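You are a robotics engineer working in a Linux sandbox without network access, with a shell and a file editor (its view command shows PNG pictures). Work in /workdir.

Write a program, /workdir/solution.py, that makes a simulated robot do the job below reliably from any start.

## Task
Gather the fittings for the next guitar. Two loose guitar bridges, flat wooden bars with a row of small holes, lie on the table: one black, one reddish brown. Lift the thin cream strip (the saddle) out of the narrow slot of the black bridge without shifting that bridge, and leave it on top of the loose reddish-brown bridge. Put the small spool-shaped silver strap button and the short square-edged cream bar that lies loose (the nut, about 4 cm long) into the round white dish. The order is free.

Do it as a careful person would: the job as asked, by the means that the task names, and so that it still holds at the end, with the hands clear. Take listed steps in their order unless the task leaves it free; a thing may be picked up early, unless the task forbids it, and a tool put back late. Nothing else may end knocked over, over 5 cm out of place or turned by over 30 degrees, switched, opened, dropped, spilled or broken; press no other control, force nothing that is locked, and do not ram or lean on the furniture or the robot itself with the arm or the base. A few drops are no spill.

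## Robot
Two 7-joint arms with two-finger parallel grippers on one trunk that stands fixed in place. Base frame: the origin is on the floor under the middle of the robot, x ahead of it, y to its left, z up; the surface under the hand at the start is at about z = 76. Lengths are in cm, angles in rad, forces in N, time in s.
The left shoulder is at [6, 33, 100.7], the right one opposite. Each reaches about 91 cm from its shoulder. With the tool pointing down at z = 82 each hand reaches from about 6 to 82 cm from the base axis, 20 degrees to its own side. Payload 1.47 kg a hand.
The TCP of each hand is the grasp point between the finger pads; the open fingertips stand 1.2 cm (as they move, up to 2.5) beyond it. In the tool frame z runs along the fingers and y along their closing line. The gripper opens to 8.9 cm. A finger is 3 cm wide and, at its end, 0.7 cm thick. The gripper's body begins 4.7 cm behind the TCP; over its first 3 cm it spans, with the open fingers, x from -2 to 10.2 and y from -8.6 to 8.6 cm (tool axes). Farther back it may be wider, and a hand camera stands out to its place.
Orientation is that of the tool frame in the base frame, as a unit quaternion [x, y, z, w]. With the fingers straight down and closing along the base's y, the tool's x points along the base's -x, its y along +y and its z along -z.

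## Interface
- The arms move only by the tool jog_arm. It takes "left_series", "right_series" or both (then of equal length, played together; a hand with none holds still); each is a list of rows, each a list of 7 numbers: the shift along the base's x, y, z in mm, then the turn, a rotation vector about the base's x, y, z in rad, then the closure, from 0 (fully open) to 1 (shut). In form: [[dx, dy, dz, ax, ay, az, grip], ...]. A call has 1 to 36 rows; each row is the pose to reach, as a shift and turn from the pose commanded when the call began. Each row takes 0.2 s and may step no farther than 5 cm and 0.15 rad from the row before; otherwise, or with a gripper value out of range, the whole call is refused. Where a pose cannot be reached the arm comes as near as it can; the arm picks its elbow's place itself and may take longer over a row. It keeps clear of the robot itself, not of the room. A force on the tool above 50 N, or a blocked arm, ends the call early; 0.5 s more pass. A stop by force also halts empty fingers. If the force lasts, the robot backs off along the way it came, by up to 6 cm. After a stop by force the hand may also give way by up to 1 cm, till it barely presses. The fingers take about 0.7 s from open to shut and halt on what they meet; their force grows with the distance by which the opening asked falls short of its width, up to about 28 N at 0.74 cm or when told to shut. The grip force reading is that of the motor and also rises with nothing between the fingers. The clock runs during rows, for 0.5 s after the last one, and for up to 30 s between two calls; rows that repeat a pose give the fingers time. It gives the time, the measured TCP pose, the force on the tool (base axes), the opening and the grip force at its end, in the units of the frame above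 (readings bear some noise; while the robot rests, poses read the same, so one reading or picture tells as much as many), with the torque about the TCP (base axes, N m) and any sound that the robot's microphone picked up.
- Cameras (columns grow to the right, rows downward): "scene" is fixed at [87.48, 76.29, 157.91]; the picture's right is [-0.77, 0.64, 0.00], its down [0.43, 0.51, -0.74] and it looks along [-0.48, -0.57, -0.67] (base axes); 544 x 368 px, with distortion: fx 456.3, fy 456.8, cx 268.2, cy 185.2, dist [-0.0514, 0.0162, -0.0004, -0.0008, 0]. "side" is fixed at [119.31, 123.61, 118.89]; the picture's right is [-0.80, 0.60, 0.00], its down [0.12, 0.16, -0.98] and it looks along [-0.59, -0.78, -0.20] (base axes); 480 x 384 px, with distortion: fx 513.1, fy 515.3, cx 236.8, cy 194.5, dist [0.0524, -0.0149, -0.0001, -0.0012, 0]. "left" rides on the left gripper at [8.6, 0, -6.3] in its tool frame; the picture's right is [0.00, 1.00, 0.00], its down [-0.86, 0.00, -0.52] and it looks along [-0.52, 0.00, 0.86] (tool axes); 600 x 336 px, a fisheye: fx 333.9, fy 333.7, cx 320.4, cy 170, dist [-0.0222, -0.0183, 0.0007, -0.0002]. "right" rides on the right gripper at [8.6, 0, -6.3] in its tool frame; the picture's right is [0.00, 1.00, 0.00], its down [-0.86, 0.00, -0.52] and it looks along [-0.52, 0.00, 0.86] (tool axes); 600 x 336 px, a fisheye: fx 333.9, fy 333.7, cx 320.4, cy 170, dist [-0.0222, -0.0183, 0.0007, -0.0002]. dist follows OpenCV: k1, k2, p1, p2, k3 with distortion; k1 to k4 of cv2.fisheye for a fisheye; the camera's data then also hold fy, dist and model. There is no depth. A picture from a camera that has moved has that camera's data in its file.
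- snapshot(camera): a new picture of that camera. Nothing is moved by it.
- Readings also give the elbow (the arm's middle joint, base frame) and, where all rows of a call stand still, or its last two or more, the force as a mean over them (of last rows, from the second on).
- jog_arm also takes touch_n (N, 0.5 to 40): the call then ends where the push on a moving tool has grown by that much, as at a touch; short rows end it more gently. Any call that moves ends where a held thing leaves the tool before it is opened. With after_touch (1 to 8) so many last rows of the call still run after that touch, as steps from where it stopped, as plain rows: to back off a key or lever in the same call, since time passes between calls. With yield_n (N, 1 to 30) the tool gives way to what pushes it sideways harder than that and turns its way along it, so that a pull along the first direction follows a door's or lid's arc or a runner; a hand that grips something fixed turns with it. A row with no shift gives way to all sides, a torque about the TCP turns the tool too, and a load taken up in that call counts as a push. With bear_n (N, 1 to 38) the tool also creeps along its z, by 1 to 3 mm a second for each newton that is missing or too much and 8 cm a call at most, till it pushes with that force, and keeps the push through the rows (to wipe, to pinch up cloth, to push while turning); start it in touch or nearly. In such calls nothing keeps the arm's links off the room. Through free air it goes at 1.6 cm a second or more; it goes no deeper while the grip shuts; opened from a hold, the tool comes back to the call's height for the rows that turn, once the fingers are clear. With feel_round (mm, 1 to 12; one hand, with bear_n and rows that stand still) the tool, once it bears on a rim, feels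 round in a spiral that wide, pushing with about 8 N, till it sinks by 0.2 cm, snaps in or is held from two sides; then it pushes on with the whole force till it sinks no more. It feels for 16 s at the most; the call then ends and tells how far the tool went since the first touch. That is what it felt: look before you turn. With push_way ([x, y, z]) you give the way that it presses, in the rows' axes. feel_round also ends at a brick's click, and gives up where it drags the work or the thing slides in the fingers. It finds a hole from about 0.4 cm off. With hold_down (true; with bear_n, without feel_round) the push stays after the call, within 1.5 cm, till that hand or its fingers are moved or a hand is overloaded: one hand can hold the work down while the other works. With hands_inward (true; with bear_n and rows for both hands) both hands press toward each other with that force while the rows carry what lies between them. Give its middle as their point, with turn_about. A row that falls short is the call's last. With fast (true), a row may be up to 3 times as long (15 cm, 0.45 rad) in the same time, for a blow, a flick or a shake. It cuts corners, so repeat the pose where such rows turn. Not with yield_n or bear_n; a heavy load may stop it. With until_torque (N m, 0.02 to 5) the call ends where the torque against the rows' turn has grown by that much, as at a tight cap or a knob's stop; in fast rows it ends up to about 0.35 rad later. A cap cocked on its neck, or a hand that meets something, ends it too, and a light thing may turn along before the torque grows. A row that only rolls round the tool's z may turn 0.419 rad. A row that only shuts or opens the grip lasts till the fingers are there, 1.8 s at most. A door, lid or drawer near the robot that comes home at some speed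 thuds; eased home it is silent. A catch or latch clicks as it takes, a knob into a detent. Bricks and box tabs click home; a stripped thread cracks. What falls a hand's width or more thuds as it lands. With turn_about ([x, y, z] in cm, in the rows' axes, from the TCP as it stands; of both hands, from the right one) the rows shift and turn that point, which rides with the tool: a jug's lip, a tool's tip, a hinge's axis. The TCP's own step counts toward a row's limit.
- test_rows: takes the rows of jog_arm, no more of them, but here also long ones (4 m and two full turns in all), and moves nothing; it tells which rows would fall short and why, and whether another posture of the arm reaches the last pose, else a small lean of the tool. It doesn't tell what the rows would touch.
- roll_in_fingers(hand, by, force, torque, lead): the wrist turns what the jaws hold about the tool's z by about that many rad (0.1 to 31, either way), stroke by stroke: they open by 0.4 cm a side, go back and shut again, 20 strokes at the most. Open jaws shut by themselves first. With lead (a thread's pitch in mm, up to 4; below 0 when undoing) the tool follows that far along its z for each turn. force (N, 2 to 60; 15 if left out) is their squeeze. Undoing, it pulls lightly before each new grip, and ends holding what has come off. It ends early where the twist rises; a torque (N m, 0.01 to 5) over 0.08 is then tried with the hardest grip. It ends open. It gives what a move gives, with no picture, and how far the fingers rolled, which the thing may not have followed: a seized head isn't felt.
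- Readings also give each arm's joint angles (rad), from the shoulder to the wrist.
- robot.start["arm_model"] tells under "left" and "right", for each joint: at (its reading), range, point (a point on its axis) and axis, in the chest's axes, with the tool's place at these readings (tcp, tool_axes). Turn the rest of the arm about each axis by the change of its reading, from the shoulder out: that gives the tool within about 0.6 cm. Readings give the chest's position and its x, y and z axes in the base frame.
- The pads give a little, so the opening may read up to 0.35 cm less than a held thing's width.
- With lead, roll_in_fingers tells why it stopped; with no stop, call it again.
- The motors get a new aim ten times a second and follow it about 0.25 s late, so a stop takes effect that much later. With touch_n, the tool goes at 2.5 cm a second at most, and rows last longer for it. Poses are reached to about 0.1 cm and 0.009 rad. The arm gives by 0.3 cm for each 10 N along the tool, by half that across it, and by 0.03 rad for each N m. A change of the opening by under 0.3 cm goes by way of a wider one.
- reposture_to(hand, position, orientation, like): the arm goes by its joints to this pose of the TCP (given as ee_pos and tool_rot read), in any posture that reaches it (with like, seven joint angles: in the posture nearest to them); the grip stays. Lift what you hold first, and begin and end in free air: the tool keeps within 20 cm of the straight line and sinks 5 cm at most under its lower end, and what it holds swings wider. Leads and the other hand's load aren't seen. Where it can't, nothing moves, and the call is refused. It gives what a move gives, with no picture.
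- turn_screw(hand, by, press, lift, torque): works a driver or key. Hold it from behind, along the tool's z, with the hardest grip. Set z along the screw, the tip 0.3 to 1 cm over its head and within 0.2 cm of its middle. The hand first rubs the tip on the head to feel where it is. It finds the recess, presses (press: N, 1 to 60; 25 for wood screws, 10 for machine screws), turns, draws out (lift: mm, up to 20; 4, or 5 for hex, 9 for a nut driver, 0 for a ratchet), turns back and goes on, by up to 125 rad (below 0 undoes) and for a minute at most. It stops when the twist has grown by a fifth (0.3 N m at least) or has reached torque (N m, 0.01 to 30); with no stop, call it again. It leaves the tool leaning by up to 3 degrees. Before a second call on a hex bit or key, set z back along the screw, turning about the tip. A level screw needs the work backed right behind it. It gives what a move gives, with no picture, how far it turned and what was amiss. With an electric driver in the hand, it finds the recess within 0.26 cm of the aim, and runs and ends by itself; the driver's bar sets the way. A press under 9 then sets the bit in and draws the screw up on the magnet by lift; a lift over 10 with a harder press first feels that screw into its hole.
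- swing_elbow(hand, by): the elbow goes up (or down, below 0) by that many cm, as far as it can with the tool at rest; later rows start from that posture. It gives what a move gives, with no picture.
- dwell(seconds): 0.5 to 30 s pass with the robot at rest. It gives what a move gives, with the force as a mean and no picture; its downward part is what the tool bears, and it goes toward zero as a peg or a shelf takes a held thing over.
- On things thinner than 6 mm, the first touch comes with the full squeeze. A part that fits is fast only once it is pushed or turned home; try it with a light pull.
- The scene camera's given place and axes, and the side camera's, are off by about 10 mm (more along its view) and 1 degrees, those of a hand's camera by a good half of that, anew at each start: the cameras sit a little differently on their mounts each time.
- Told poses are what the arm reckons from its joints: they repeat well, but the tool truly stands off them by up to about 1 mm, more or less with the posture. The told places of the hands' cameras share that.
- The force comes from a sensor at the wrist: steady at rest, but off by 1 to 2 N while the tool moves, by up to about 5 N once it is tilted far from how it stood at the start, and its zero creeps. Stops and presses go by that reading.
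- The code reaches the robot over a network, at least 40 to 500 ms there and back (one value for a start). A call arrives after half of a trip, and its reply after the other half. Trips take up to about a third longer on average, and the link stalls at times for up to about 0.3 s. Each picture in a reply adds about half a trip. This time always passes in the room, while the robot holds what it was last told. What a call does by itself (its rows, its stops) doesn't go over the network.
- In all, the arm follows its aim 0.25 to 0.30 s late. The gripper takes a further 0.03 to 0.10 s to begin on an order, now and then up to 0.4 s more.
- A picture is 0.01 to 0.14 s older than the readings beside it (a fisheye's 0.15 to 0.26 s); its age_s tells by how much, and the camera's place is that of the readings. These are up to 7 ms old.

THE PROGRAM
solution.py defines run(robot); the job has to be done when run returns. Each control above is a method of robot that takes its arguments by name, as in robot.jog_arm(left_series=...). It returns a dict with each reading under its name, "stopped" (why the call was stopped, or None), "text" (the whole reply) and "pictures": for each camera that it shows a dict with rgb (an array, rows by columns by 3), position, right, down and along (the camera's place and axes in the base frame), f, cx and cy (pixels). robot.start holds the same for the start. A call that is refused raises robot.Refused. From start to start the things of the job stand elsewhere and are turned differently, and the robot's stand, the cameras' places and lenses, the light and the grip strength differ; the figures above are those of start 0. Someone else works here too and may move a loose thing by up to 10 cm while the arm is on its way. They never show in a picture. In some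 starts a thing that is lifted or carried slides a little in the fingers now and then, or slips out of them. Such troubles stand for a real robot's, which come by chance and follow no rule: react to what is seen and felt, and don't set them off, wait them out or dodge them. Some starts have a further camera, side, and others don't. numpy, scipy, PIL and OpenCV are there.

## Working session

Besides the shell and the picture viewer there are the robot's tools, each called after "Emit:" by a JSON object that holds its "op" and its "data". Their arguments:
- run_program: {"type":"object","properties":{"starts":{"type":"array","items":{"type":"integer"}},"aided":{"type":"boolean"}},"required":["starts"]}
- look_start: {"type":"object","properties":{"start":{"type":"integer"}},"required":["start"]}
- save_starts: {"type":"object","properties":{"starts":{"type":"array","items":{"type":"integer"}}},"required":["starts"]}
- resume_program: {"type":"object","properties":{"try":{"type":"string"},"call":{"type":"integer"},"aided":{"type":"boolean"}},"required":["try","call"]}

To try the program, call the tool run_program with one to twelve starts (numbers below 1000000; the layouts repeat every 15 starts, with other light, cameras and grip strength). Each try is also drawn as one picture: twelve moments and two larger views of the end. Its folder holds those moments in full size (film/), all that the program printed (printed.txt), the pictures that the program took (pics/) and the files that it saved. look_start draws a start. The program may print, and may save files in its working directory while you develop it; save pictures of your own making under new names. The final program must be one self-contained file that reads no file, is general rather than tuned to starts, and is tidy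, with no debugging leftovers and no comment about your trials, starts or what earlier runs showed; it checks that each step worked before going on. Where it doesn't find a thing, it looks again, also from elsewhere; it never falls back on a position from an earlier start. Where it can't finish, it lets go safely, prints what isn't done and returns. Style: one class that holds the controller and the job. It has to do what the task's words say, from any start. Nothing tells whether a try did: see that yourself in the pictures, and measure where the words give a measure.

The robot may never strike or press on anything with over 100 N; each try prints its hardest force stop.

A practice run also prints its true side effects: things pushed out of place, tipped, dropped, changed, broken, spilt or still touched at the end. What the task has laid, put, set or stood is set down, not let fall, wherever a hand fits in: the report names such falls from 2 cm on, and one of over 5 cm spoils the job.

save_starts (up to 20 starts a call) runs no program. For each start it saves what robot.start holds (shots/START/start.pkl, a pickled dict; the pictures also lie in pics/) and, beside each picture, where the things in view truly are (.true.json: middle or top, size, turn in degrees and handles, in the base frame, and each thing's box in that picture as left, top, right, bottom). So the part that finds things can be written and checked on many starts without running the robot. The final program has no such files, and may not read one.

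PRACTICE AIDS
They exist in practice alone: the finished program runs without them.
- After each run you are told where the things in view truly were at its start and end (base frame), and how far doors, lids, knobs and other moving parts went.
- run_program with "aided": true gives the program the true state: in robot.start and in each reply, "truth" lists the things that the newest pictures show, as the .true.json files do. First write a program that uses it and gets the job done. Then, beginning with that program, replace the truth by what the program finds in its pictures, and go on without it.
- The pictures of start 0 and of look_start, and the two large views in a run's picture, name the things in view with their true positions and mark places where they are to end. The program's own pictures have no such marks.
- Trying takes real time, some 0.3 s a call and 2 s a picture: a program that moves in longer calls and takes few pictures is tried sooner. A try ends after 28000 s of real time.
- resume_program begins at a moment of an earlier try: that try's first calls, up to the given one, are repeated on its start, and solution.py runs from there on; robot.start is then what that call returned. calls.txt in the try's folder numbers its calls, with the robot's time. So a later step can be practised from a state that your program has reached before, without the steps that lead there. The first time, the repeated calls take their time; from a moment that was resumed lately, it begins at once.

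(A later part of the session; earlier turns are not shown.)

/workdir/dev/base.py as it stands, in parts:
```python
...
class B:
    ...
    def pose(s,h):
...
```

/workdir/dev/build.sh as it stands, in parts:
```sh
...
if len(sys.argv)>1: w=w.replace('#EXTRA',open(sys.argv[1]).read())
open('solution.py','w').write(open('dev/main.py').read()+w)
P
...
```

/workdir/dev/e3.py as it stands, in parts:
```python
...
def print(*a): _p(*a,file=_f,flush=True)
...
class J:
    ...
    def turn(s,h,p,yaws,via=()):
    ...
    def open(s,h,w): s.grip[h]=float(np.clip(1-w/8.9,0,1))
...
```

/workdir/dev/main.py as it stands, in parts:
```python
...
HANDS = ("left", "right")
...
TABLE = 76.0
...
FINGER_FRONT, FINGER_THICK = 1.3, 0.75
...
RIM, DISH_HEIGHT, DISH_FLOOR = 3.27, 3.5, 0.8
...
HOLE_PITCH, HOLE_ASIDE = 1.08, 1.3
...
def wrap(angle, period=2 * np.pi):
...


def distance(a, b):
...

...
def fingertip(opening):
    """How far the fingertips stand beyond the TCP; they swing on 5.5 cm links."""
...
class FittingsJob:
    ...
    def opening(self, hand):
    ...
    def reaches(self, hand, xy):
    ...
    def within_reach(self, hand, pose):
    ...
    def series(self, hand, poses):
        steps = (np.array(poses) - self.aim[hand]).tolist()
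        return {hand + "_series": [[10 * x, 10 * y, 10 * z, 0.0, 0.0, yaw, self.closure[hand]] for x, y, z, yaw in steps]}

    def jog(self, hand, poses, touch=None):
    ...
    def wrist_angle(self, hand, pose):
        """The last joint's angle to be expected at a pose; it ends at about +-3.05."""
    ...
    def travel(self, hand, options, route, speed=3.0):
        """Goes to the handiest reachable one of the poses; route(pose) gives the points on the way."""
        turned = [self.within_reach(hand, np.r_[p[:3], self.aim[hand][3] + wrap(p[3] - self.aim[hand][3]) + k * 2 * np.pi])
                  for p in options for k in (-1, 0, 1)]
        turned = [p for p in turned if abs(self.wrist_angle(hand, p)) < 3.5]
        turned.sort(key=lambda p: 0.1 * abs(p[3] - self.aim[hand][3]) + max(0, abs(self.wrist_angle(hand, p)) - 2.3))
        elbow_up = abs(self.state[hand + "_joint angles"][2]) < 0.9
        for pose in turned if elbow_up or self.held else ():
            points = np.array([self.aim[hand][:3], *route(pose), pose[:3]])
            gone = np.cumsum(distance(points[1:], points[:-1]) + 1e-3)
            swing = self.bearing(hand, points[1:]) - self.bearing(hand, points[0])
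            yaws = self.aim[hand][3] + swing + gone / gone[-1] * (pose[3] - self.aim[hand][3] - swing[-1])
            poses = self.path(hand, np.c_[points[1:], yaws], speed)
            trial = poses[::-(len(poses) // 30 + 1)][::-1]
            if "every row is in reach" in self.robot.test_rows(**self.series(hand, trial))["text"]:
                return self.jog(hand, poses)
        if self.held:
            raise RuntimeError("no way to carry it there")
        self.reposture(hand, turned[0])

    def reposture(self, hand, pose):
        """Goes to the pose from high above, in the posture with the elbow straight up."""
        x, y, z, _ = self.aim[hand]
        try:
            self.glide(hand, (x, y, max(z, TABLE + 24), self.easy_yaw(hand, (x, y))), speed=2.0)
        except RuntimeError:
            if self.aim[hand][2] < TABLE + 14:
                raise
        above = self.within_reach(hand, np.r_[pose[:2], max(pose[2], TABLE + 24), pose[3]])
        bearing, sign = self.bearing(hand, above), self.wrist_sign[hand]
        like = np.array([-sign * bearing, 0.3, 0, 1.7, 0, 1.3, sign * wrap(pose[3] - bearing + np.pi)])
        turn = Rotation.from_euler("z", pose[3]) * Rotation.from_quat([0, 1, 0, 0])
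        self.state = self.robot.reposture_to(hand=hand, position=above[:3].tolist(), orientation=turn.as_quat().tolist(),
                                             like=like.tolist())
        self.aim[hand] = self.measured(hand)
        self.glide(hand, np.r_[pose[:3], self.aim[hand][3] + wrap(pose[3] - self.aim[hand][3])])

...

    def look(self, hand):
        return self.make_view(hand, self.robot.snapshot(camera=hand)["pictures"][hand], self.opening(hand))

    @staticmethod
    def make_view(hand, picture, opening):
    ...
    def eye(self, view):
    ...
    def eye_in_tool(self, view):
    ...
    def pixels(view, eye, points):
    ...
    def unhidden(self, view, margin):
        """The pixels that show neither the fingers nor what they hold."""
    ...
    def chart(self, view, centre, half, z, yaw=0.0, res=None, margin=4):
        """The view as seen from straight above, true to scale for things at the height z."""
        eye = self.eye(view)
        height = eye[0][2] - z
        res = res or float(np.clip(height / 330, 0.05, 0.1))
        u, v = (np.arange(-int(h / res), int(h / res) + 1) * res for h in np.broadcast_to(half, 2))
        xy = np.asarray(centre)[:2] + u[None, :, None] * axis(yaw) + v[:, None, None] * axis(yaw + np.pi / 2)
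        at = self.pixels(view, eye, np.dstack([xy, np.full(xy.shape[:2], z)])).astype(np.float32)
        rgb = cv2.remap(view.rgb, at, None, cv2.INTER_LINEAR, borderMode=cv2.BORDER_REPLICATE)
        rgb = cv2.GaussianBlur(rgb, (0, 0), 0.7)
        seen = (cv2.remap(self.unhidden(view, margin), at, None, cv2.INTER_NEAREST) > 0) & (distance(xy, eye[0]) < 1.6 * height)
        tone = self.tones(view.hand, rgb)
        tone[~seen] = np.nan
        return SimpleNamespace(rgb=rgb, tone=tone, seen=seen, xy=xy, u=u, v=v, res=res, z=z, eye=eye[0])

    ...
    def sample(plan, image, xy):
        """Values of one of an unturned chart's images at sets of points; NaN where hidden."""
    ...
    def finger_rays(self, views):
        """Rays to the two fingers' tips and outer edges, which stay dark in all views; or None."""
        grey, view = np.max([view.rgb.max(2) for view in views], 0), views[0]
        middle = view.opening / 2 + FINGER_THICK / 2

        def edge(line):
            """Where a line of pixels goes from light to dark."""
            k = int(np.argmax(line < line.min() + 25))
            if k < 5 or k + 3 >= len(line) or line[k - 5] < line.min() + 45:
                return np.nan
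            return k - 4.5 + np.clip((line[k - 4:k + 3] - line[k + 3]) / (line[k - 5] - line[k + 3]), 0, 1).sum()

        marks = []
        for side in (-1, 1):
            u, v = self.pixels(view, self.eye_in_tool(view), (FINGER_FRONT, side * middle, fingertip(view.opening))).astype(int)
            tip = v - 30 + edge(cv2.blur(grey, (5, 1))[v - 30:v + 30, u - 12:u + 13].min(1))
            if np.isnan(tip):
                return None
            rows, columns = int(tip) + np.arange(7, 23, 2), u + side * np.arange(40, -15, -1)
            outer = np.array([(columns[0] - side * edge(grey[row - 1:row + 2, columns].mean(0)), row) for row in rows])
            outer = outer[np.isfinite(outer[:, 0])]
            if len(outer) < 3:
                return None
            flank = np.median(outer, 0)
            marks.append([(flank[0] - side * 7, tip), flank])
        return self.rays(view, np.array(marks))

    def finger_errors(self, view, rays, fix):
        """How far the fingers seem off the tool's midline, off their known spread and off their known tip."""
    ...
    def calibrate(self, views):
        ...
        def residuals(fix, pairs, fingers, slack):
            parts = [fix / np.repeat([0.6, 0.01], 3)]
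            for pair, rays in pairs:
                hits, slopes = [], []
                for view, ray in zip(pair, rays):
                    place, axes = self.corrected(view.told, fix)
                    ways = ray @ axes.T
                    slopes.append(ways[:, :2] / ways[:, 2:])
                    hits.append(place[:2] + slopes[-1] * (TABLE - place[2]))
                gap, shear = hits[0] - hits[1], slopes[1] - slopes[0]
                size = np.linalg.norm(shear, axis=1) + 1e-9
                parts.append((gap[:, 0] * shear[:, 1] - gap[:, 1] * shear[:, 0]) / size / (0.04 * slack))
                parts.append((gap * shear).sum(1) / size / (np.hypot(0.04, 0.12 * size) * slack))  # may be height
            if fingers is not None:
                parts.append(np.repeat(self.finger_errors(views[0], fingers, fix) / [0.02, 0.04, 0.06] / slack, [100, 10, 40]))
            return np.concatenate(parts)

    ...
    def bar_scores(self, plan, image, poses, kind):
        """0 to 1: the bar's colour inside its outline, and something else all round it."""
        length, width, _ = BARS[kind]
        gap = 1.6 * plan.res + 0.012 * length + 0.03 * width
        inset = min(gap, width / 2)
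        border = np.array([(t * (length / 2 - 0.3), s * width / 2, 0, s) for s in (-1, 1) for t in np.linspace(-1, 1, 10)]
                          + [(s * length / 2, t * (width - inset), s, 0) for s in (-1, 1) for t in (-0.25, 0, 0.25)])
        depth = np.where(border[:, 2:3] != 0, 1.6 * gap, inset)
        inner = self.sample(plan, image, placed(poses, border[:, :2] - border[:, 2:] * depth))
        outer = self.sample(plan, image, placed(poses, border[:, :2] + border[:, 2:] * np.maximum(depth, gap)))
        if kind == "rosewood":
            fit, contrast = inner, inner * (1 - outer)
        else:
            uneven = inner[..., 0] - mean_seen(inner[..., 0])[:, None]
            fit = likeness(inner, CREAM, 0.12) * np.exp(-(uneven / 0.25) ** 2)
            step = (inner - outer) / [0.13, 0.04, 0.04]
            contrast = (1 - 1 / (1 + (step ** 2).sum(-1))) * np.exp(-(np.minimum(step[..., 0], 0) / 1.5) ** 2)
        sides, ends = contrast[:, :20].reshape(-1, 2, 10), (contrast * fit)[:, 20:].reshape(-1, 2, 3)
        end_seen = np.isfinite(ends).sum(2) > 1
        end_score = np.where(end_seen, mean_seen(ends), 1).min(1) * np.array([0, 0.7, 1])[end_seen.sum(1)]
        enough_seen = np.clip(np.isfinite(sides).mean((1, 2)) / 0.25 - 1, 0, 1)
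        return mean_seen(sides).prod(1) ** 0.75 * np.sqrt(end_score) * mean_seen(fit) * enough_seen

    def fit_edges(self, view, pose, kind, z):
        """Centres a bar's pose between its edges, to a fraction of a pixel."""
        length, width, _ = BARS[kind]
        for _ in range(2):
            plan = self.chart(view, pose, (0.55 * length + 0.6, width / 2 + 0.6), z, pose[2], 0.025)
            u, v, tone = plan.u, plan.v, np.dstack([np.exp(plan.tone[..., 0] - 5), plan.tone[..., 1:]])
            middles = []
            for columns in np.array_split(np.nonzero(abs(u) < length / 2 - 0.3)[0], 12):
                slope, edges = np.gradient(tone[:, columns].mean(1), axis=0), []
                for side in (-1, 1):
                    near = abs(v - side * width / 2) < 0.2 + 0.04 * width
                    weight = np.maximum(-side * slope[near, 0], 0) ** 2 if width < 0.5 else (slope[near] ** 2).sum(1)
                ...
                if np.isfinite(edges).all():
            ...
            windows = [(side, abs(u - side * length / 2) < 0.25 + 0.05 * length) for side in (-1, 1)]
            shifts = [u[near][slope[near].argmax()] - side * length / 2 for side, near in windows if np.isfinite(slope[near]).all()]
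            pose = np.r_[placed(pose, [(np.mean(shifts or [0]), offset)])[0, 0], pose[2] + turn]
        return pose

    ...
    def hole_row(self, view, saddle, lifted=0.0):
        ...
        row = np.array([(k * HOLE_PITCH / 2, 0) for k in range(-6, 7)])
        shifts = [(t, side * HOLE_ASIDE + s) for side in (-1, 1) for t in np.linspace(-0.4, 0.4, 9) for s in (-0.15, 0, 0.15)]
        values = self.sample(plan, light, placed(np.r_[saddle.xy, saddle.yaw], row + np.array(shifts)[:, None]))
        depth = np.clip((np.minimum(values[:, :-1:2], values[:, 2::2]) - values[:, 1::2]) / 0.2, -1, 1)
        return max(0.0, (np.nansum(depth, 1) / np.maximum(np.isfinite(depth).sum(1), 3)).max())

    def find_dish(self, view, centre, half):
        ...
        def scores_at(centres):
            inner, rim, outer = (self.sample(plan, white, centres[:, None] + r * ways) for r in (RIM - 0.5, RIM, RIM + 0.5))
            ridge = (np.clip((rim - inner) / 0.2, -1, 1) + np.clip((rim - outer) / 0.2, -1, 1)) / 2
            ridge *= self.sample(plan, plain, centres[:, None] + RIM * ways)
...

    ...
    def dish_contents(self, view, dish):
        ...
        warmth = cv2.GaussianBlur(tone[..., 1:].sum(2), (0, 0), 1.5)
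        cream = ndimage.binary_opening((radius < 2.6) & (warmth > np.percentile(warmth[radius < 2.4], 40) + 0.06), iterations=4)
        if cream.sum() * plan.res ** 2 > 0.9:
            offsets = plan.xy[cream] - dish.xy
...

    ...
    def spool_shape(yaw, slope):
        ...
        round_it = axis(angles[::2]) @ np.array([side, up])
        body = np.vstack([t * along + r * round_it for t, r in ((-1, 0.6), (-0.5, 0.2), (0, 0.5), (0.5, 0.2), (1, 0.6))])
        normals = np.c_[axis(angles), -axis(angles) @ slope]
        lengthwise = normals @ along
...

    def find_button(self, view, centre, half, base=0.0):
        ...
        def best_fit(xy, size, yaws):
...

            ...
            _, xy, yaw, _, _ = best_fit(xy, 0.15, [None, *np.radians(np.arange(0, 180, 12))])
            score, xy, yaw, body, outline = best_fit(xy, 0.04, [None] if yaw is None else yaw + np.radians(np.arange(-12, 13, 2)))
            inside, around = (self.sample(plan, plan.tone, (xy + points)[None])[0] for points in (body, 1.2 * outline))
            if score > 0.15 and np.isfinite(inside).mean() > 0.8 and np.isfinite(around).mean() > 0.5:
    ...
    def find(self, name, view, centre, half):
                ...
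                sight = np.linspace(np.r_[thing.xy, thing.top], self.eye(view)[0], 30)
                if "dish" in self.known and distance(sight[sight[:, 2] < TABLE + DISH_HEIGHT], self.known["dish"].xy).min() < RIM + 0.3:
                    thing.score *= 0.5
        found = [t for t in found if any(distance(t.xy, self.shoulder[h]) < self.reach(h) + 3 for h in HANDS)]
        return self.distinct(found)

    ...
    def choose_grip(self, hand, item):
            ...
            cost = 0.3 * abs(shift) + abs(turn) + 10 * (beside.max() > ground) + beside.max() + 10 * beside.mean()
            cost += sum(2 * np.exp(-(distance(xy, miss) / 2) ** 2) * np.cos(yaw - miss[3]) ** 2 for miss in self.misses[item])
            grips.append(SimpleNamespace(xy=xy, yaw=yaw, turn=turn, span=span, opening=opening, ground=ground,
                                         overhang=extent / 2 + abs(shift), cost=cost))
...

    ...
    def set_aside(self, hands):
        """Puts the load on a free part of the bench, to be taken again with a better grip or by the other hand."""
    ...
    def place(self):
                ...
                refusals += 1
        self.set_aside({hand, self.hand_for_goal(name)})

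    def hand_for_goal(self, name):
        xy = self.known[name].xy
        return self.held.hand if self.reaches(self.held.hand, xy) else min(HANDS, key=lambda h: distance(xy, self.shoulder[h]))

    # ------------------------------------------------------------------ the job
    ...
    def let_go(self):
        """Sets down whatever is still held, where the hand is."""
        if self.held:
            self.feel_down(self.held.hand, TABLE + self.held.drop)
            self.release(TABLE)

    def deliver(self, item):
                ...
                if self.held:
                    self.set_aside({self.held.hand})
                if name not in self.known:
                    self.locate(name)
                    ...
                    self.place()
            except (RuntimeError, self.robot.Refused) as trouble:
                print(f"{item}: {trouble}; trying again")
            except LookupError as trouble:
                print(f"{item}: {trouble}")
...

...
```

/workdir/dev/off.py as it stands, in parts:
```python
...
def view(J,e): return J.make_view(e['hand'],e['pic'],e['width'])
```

```bash
cd /workdir && python3 - <<'P'
s=open('dev/main.py').read()
def rep(a,b):
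    global s
    assert s.count(a)==1,(s.count(a),a)
    s=s.replace(a,b)
rep('''        steps = (np.array(poses) - self.aim[hand]).tolist()
        return {hand + "_series": [[10 * x, 10 * y, 10 * z, 0.0, 0.0, yaw, self.closure[hand]] for x, y, z, yaw in steps]}
''','''        steps = ((np.array(poses) - self.aim[hand]) * (10, 10, 10, 1)).tolist()
        return {hand + "_series": [[x, y, z, 0.0, 0.0, yaw, self.closure[hand]] for x, y, z, yaw in steps]}
''')
rep('''        turned = [self.within_reach(hand, np.r_[p[:3], self.aim[hand][3] + wrap(p[3] - self.aim[hand][3]) + k * 2 * np.pi])
                  for p in options for k in (-1, 0, 1)]
        turned = [p for p in turned if abs(self.wrist_angle(hand, p)) < 3.5]
        turned.sort(key=lambda p: 0.1 * abs(p[3] - self.aim[hand][3]) + max(0, abs(self.wrist_angle(hand, p)) - 2.3))
''','''        yaw = self.aim[hand][3]
        turned = [self.within_reach(hand, np.r_[p[:3], yaw + wrap(p[3] - yaw) + k * 2 * np.pi])
                  for p in options for k in (-1, 0, 1)]
        turned = [p for p in turned if abs(self.wrist_angle(hand, p)) < 3.5]
        turned.sort(key=lambda p: 0.1 * abs(p[3] - yaw) + max(0, abs(self.wrist_angle(hand, p)) - 2.3))
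''')
rep('''yaws = self.aim[hand][3] + swing + gone / gone[-1] * (pose[3] - self.aim[hand][3] - swing[-1])''',
    '''yaws = yaw + swing + gone / gone[-1] * (pose[3] - yaw - swing[-1])''')
rep('''        self.state = self.robot.reposture_to(hand=hand, position=above[:3].tolist(), orientation=turn.as_quat().tolist(),
                                             like=like.tolist())
''','''        self.state = self.robot.reposture_to(hand=hand, position=above[:3].tolist(),
                                             orientation=turn.as_quat().tolist(), like=like.tolist())
''')
rep('''        seen = (cv2.remap(self.unhidden(view, margin), at, None, cv2.INTER_NEAREST) > 0) & (distance(xy, eye[0]) < 1.6 * height)
''','''        seen = cv2.remap(self.unhidden(view, margin), at, None, cv2.INTER_NEAREST) > 0
        seen &= distance(xy, eye[0]) < 1.6 * height
''')
rep('''            u, v = self.pixels(view, self.eye_in_tool(view), (FINGER_FRONT, side * middle, fingertip(view.opening))).astype(int)
''','''            corner = (FINGER_FRONT, side * middle, fingertip(view.opening))
            u, v = self.pixels(view, self.eye_in_tool(view), corner).astype(int)
''')
rep('''                parts.append(np.repeat(self.finger_errors(views[0], fingers, fix) / [0.02, 0.04, 0.06] / slack, [100, 10, 40]))
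''','''                errors = self.finger_errors(views[0], fingers, fix) / [0.02, 0.04, 0.06] / slack
                parts.append(np.repeat(errors, [100, 10, 40]))
''')
rep('''        border = np.array([(t * (length / 2 - 0.3), s * width / 2, 0, s) for s in (-1, 1) for t in np.linspace(-1, 1, 10)]
''','''        stations = np.linspace(-1, 1, 10) * (length / 2 - 0.3)
        border = np.array([(t, s * width / 2, 0, s) for s in (-1, 1) for t in stations]
''')
rep('''            shifts = [u[near][slope[near].argmax()] - side * length / 2 for side, near in windows if np.isfinite(slope[near]).all()]
''','''            shifts = [u[near][slope[near].argmax()] - side * length / 2
                      for side, near in windows if np.isfinite(slope[near]).all()]
''')
rep('''        shifts = [(t, side * HOLE_ASIDE + s) for side in (-1, 1) for t in np.linspace(-0.4, 0.4, 9) for s in (-0.15, 0, 0.15)]
''','''        shifts = [(t, side * HOLE_ASIDE + s) for side in (-1, 1)
                  for t in np.linspace(-0.4, 0.4, 9) for s in (-0.15, 0, 0.15)]
''')
rep('''            inner, rim, outer = (self.sample(plan, white, centres[:, None] + r * ways) for r in (RIM - 0.5, RIM, RIM + 0.5))
''','''            inner, rim, outer = (self.sample(plan, white, centres[:, None] + (RIM + d) * ways) for d in (-0.5, 0, 0.5))
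''')
rep('''        cream = ndimage.binary_opening((radius < 2.6) & (warmth > np.percentile(warmth[radius < 2.4], 40) + 0.06), iterations=4)
''','''        warm = warmth > np.percentile(warmth[radius < 2.4], 40) + 0.06
        cream = ndimage.binary_opening(warm & (radius < 2.6), iterations=4)
''')
rep('''        body = np.vstack([t * along + r * round_it for t, r in ((-1, 0.6), (-0.5, 0.2), (0, 0.5), (0.5, 0.2), (1, 0.6))])
''','''        profile = ((-1, 0.6), (-0.5, 0.2), (0, 0.5), (0.5, 0.2), (1, 0.6))
        body = np.vstack([t * along + r * round_it for t, r in profile])
''')
rep('''            score, xy, yaw, body, outline = best_fit(xy, 0.04, [None] if yaw is None else yaw + np.radians(np.arange(-12, 13, 2)))
''','''            near_yaws = [None] if yaw is None else yaw + np.radians(np.arange(-12, 13, 2))
            score, xy, yaw, body, outline = best_fit(xy, 0.04, near_yaws)
''')
rep('''                if "dish" in self.known and distance(sight[sight[:, 2] < TABLE + DISH_HEIGHT], self.known["dish"].xy).min() < RIM + 0.3:
                    thing.score *= 0.5
''','''                sight = sight[sight[:, 2] < TABLE + DISH_HEIGHT]
                if "dish" in self.known and distance(sight, self.known["dish"].xy).min() < RIM + 0.3:
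                    thing.score *= 0.5  # the dish is in the line of sight
''')
rep('''            cost += sum(2 * np.exp(-(distance(xy, miss) / 2) ** 2) * np.cos(yaw - miss[3]) ** 2 for miss in self.misses[item])
''','''            for miss in self.misses[item]:
                cost += 2 * np.exp(-(distance(xy, miss) / 2) ** 2) * np.cos(yaw - miss[3]) ** 2
''')
rep('''        self.set_aside({hand, self.hand_for_goal(name)})

    def hand_for_goal(self, name):
        xy = self.known[name].xy
        return self.held.hand if self.reaches(self.held.hand, xy) else min(HANDS, key=lambda h: distance(xy, self.shoulder[h]))
''','''        self.set_aside([hand] if self.reaches(hand, self.known[name].xy) else HANDS)
''')
rep('''                    self.set_aside({self.held.hand})
''','''                    self.set_aside([self.held.hand])
''')
rep('''        """Sets down whatever is still held, where the hand is."""
        if self.held:
''','''        """Sets down whatever is still held: on a free place or, failing that, where the hand is."""
        if self.held:
            with suppress(RuntimeError, self.robot.Refused):
                self.set_aside([self.held.hand])
        if self.held:
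''')
rep('''        except (RuntimeError, self.robot.Refused) as trouble:
            print(f"stopped: {trouble}")
''','''        except Exception as trouble:  # whatever it was, the hands are still cleared
            print(f"stopped: {trouble!r}")
''')
rep('''    def look(self, hand):
        return self.make_view(hand, self.robot.snapshot(camera=hand)["pictures"][hand], self.opening(hand))
''','''    def look(self, hand):
        return self.make_view(hand, self.robot.snapshot(camera=hand)["pictures"][hand], self.opening(hand))
''')
open('dev/main.py','w').write(s)
P
awk 'length>120{print NR": "$0}' dev/main.py; sed -n '/# -* picking and placing/,$p' dev/main.py
```

```text
    # ------------------------------------------------------------------ picking and placing

    def obstacle_heights(self, points, names):
        """How high the named things, as far as they are known, stand at these points."""
        heights = np.zeros(len(points))
        for name in self.known.keys() & names:
            thing, (half_length, half_width, height) = self.known[name], OBSTACLES[name]
            along, across = abs(placed([0, 0, -(thing.yaw or 0)], np.array(points) - thing.xy)[0].T)
            if name == "dish":
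                along = across = np.hypot(along, across)
            heights = np.maximum(heights, height * ((along < half_length) & (across < half_width)))
        return heights

    def choose_grip(self, hand, item):
        """Across the middle if there is room; else nearer to an end or end to end, and away from grips that missed."""
        thing = self.known[item]
        length, width = BUTTON if item == "button" else BARS[thing.kind][:2]
        if thing.kind == "seated":
            ways = [(0.0, width, length, 0.0)]
        elif thing.yaw is None:
            ways = [(turn, width, width, 0.0) for turn in np.linspace(-1.2, 1.2, 5)]
        else:
            ways = [(turn, span, extent, shift * max(1.3, extent / 2 + 0.4)) for shift in np.linspace(-1, 1, 9)
                    for turn, span, extent in ((0.0, width, length), (np.pi / 2, length, width))]
        ground = self.obstacle_heights([thing.xy], ("rosewood", "ebony"))[0]
        grips = []
        for turn, span, extent, shift in ways:
            yaw = turn + (self.aim[hand][3] if thing.yaw is None else thing.yaw)
            opening = span + (1.0 if thing.kind == "seated" or span > width else 1.4)
            xy = thing.xy + shift * axis(yaw)
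            tips = [(x, side * (opening / 2 + y)) for x in (-1.5, 0, 1.5) for side in (-1, 1) for y in (0, 0.9)]
            beside = self.obstacle_heights(placed(np.r_[xy, yaw], tips)[0], OBSTACLES.keys() - {item})
            cost = 0.3 * abs(shift) + abs(turn) + 10 * (beside.max() > ground) + beside.max() + 10 * beside.mean()
            for miss in self.misses[item]:
                cost += 2 * np.exp(-(distance(xy, miss) / 2) ** 2) * np.cos(yaw - miss[3]) ** 2
            grips.append(SimpleNamespace(xy=xy, yaw=yaw, turn=turn, span=span, opening=opening, ground=ground,
                                         overhang=extent / 2 + abs(shift), cost=cost))
        return min(grips, key=lambda grip: grip.cost)

    def line_up(self, hand, item, grip):
        """Hovers with the thing between the fingers; a last look sets the line on which they close."""
        thing = self.known[item]
        near_dish = "dish" in self.known and distance(thing.xy, self.known["dish"].xy) < 10
        z = max(thing.top + 2.0, TABLE + (DISH_HEIGHT + 0.6) * near_dish) + fingertip(grip.opening)
        yaws = [grip.yaw] if thing.yaw is None else self.yaws_for(hand, thing, grip.turn)
        self.set_opening(hand, grip.opening)
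        self.fly(hand, *[np.r_[grip.xy, z, yaw] for yaw in yaws])
        view, xy, yaw = self.look(hand), grip.xy, self.aim[hand][3]
        where = (thing.xy, 1.5, thing.base - TABLE)
        found = self.find_button(view, *where) if item == "button" else self.find_bars(view, thing.kind, *where)
        found = [t for t in found if t.score > 0.25 and self.same_place(t, thing, 0.7)]
        if not found and item not in self.doubted:  # if it is seen at the same place once more, it is only hidden
            self.doubted.add(item)
            raise RuntimeError("it is no longer under the hand")
        if found and (thing.yaw is None or not grip.turn):
            again, across = max(found, key=lambda t: t.score), axis(yaw + np.pi / 2)
            xy = xy + across * ((again.xy - thing.xy) @ across)
            yaw += 0 if item == "button" else wrap(again.yaw - yaw, np.pi)
        self.glide(hand, np.r_[xy, z, yaw])
        self.misses[item].append(self.aim[hand])
        if distance(self.aim[hand], xy) > 0.3:
            raise RuntimeError("it lies out of reach")

    def pick(self, hand, item):
        thing, grip = self.known[item], self.choose_grip(hand, item)
        self.line_up(hand, item, grip)
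        seated, tip = thing.kind == "seated", fingertip(grip.opening)
        expected = (thing.base if seated else TABLE) + tip
        z = self.feel_down(hand, expected)
        if z is None or z > expected + grip.ground + min(thing.top - thing.base + 0.2, 1.1):
            raise RuntimeError("the fingers did not come down beside it")
        stretch = fingertip(np.clip(1.76, grip.span, grip.opening)) - tip  # the closing fingers reach farther
        gap = 0.02 if item == "saddle" else 0.08
        self.jog(hand, [self.aim[hand] + (0, 0, stretch + gap, 0)])
        self.set_opening(hand, grip.span - 1.6, wait=True)
        if self.opening(hand) < 0.15 or abs(self.opening(hand) - grip.span) > 0.85:  # a bar may roll over as they close
            self.set_opening(hand, grip.opening, wait=True)
            raise RuntimeError("the fingers did not close on it")
        self.set_opening(hand, 0)

        self.handled.add(item)
        self.doubted.discard(item)
        self.misses[item].clear()
        below = gap + (0.55 if seated else 0)
        self.held = SimpleNamespace(
            item=item, hand=hand, thing=thing, width=self.opening(hand), turn=grip.turn, overhang=grip.overhang,
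            below=below, drop=fingertip(grip.span) + below, ahead=(thing.xy - grip.xy) @ axis(self.aim[hand][3]))
        self.rise(hand, self.aim[hand][2] + 0.8, speed=0.2)
        self.rise(hand, TABLE + CARRY_GAP + self.held.drop, speed=1.0)
        if seated:
            self.known["ebony"] = thing
            view = self.look(hand)
            if self.hole_row(view, thing, self.aim[hand][2] - z) > self.hole_row(view, thing) + 0.5:
                self.feel_down(hand, z)
                self.release(thing.base)
                raise LookupError("the black bridge comes up with the saddle")

    def carry(self, xy, yaws, short_by):
        """Takes the load, low over the table, till the hand is so much short of xy."""
        held = self.held
        z = TABLE + CARRY_GAP + held.drop
        corners = self.carry_route(held.hand, xy, avoid_dish=GOALS[held.item] != "dish")
        options = [np.r_[xy - short_by * axis(yaw), z, yaw] for yaw in yaws]
        self.travel(held.hand, options, lambda pose: [np.r_[corner, z] for corner in corners], speed=1.5)

    def release(self, base):
        held, self.held = self.held, None
        hand, height = held.hand, held.thing.top - held.thing.base
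        kind = "upright" if held.thing.kind == "seated" else held.thing.kind
        x, y, z, yaw = self.aim[hand]
        self.known[held.item] = SimpleNamespace(kind=kind, xy=(x, y) + held.ahead * axis(yaw), yaw=yaw + held.turn,
                                                base=base, top=base + height, score=0)
        self.set_opening(hand, self.opening(hand) + (1.0 if held.item == "saddle" else 0.45), wait=True)
        self.rise(hand, max(z + 2, TABLE + 7.5), speed=0.7)

    def set_down(self, xy, yaw, base, leeway):
        """Lowers the load till it rests and lets go; not if it meets something more than leeway too high."""
        held = self.held
        hand, expected = held.hand, base + held.drop
        travel_z = self.aim[hand][2]
        self.glide(hand, np.r_[xy - held.ahead * axis(yaw), travel_z, yaw], speed=1.0)
        z = self.feel_down(hand, expected)
        if z is not None and held.item == "saddle" and expected + 0.3 < z < expected + 2:
            z = self.feel_down(hand, expected, force=8)  # rights a strip that has tilted in the fingers
        if z is None or z > expected + leeway:
            self.rise(hand, travel_z, speed=1.0)
            return False
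        self.release(base)
        return True

    def set_aside(self, hands):
        """Puts the load on a free part of the bench, to be taken again with a better grip or by the other hand."""
        hand = self.held.hand
        for _ in range(3):
            xy = self.free_spot(self.aim[hand], hands)
            self.carry(xy, [self.easy_yaw(hand, xy)], self.held.ahead)
            if self.set_down(xy, self.aim[hand][3], TABLE, 0.8):
                return
            self.known[f"obstacle {len(self.known)}"] = SimpleNamespace(xy=xy, yaw=None)
        raise RuntimeError("no free place to put it")

    def place_in(self, goal):
        """Where and along which line the load is to lie; in the dish, the two parts go side by side."""
        if self.held.item == "saddle":
            return goal.xy, goal.yaw + self.held.turn
        side = next(iter(self.in_dish.values()), self.easy_yaw(self.held.hand, goal.xy) + np.pi / 2)
        return goal.xy + (0.5 if self.held.item == "nut" else 0.3) * axis(side), side - np.pi / 2

    def place(self):
        item, hand = self.held.item, self.held.hand
        name = GOALS[item]
        base, leeway = (TABLE + DISH_FLOOR, 1.7) if name == "dish" else (TABLE + ROSEWOOD_TOP, 0.8)
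        fits = item == "saddle" or (self.held.width < 2.6 and abs(self.held.ahead) < 0.6)
        refusals, sighting = 0, None
        for _ in range(8):
            goal = self.known[name]
            if not fits or refusals > 1 or not self.reaches(hand, goal.xy):
                break
            xy, yaw = self.place_in(goal)
            self.carry(xy, [yaw, yaw + np.pi], short_by=3.0 if name == "rosewood" else 0.0)
            found = self.find(name, self.look(hand), goal.xy, 12)
            if found and (found[0].score > SURE or self.same_place(found[0], goal, 1.2)):
                self.known[name] = found[0]
            else:
                self.locate(name)
            earlier, sighting = sighting, self.known[name]
            if earlier and self.same_place(sighting, earlier, 0.5):  # two looks in a row agree: it is at rest
                xy, yaw = self.place_in(sighting)
                if self.set_down(xy, self.aim[hand][3] + wrap(yaw - self.aim[hand][3], np.pi), base, leeway):
                    return
                refusals += 1
        self.set_aside([hand] if self.reaches(hand, self.known[name].xy) else HANDS)

    # ------------------------------------------------------------------ the job

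    def arrived(self, item):
        """Looks whether the item lies where it is to end."""
        _, view = self.locate(GOALS[item])
        goal = self.known[GOALS[item]]
        if GOALS[item] == "dish":
            self.in_dish = self.dish_contents(view, goal)
            return item in self.in_dish
        for thing in [t for kind in ("upright", "flat") for t in self.find_bars(view, kind, goal.xy, 3, ROSEWOOD_TOP)]:
            ends = placed(np.r_[thing.xy, thing.yaw], [(-3.4, 0), (3.4, 0)])[0] - goal.xy
            if thing.score > SURE and (abs(placed([0, 0, -goal.yaw], ends)) < (6.5, 1.7)).all():
                return True
        return False

    def let_go(self):
        """Sets down whatever is still held: on a free place or, failing that, where the hand is."""
        if self.held:
            with suppress(RuntimeError, self.robot.Refused):
                self.set_aside([self.held.hand])
        if self.held:
            self.feel_down(self.held.hand, TABLE + self.held.drop)
            self.release(TABLE)

    def deliver(self, item):
        name = GOALS[item]
        for attempts_left in range(12, -1, -1):
            try:
                if self.held:
                    self.set_aside([self.held.hand])
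                if name not in self.known:
                    self.locate(name)
                if item in self.handled and self.arrived(item):
                    return True
                if attempts_left:
                    hand, _ = self.locate(item)
                    self.pick(hand, item)
                    self.place()
            except (RuntimeError, self.robot.Refused) as trouble:
                print(f"{item}: {trouble}; trying again")
            except LookupError as trouble:
                print(f"{item}: {trouble}")
                break
        return False

    def run(self):
        done = dict.fromkeys(GOALS, False)
        try:
            self.take_hand("right")
            for name in ("dish", "rosewood", "nut", "button"):
                for thing in self.candidates(name, self.overview["right"])[:1]:
                    self.known[name] = thing
            for item in ("nut", "button", "saddle", "nut", "button"):  # the dish is checked again at the end
                done[item] = self.deliver(item)
                self.let_go()
        except Exception as trouble:  # whatever it was, the hands are still cleared
            print(f"stopped: {trouble!r}")
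        for step in (self.let_go, lambda: self.park("left"), lambda: self.park("right")):
            try:
                step()
            except (RuntimeError, self.robot.Refused) as trouble:
                print(f"while clearing the hands: {trouble}")
        undone = [f"the {item} is not {'in the dish' if GOALS[item] == 'dish' else 'on the rosewood bridge'}"
                  for item in GOALS if not done[item]]
        print("Not done: " + "; ".join(undone) if undone else "All three fittings are in place.")


def run(robot):
    FittingsJob(robot).run()
```

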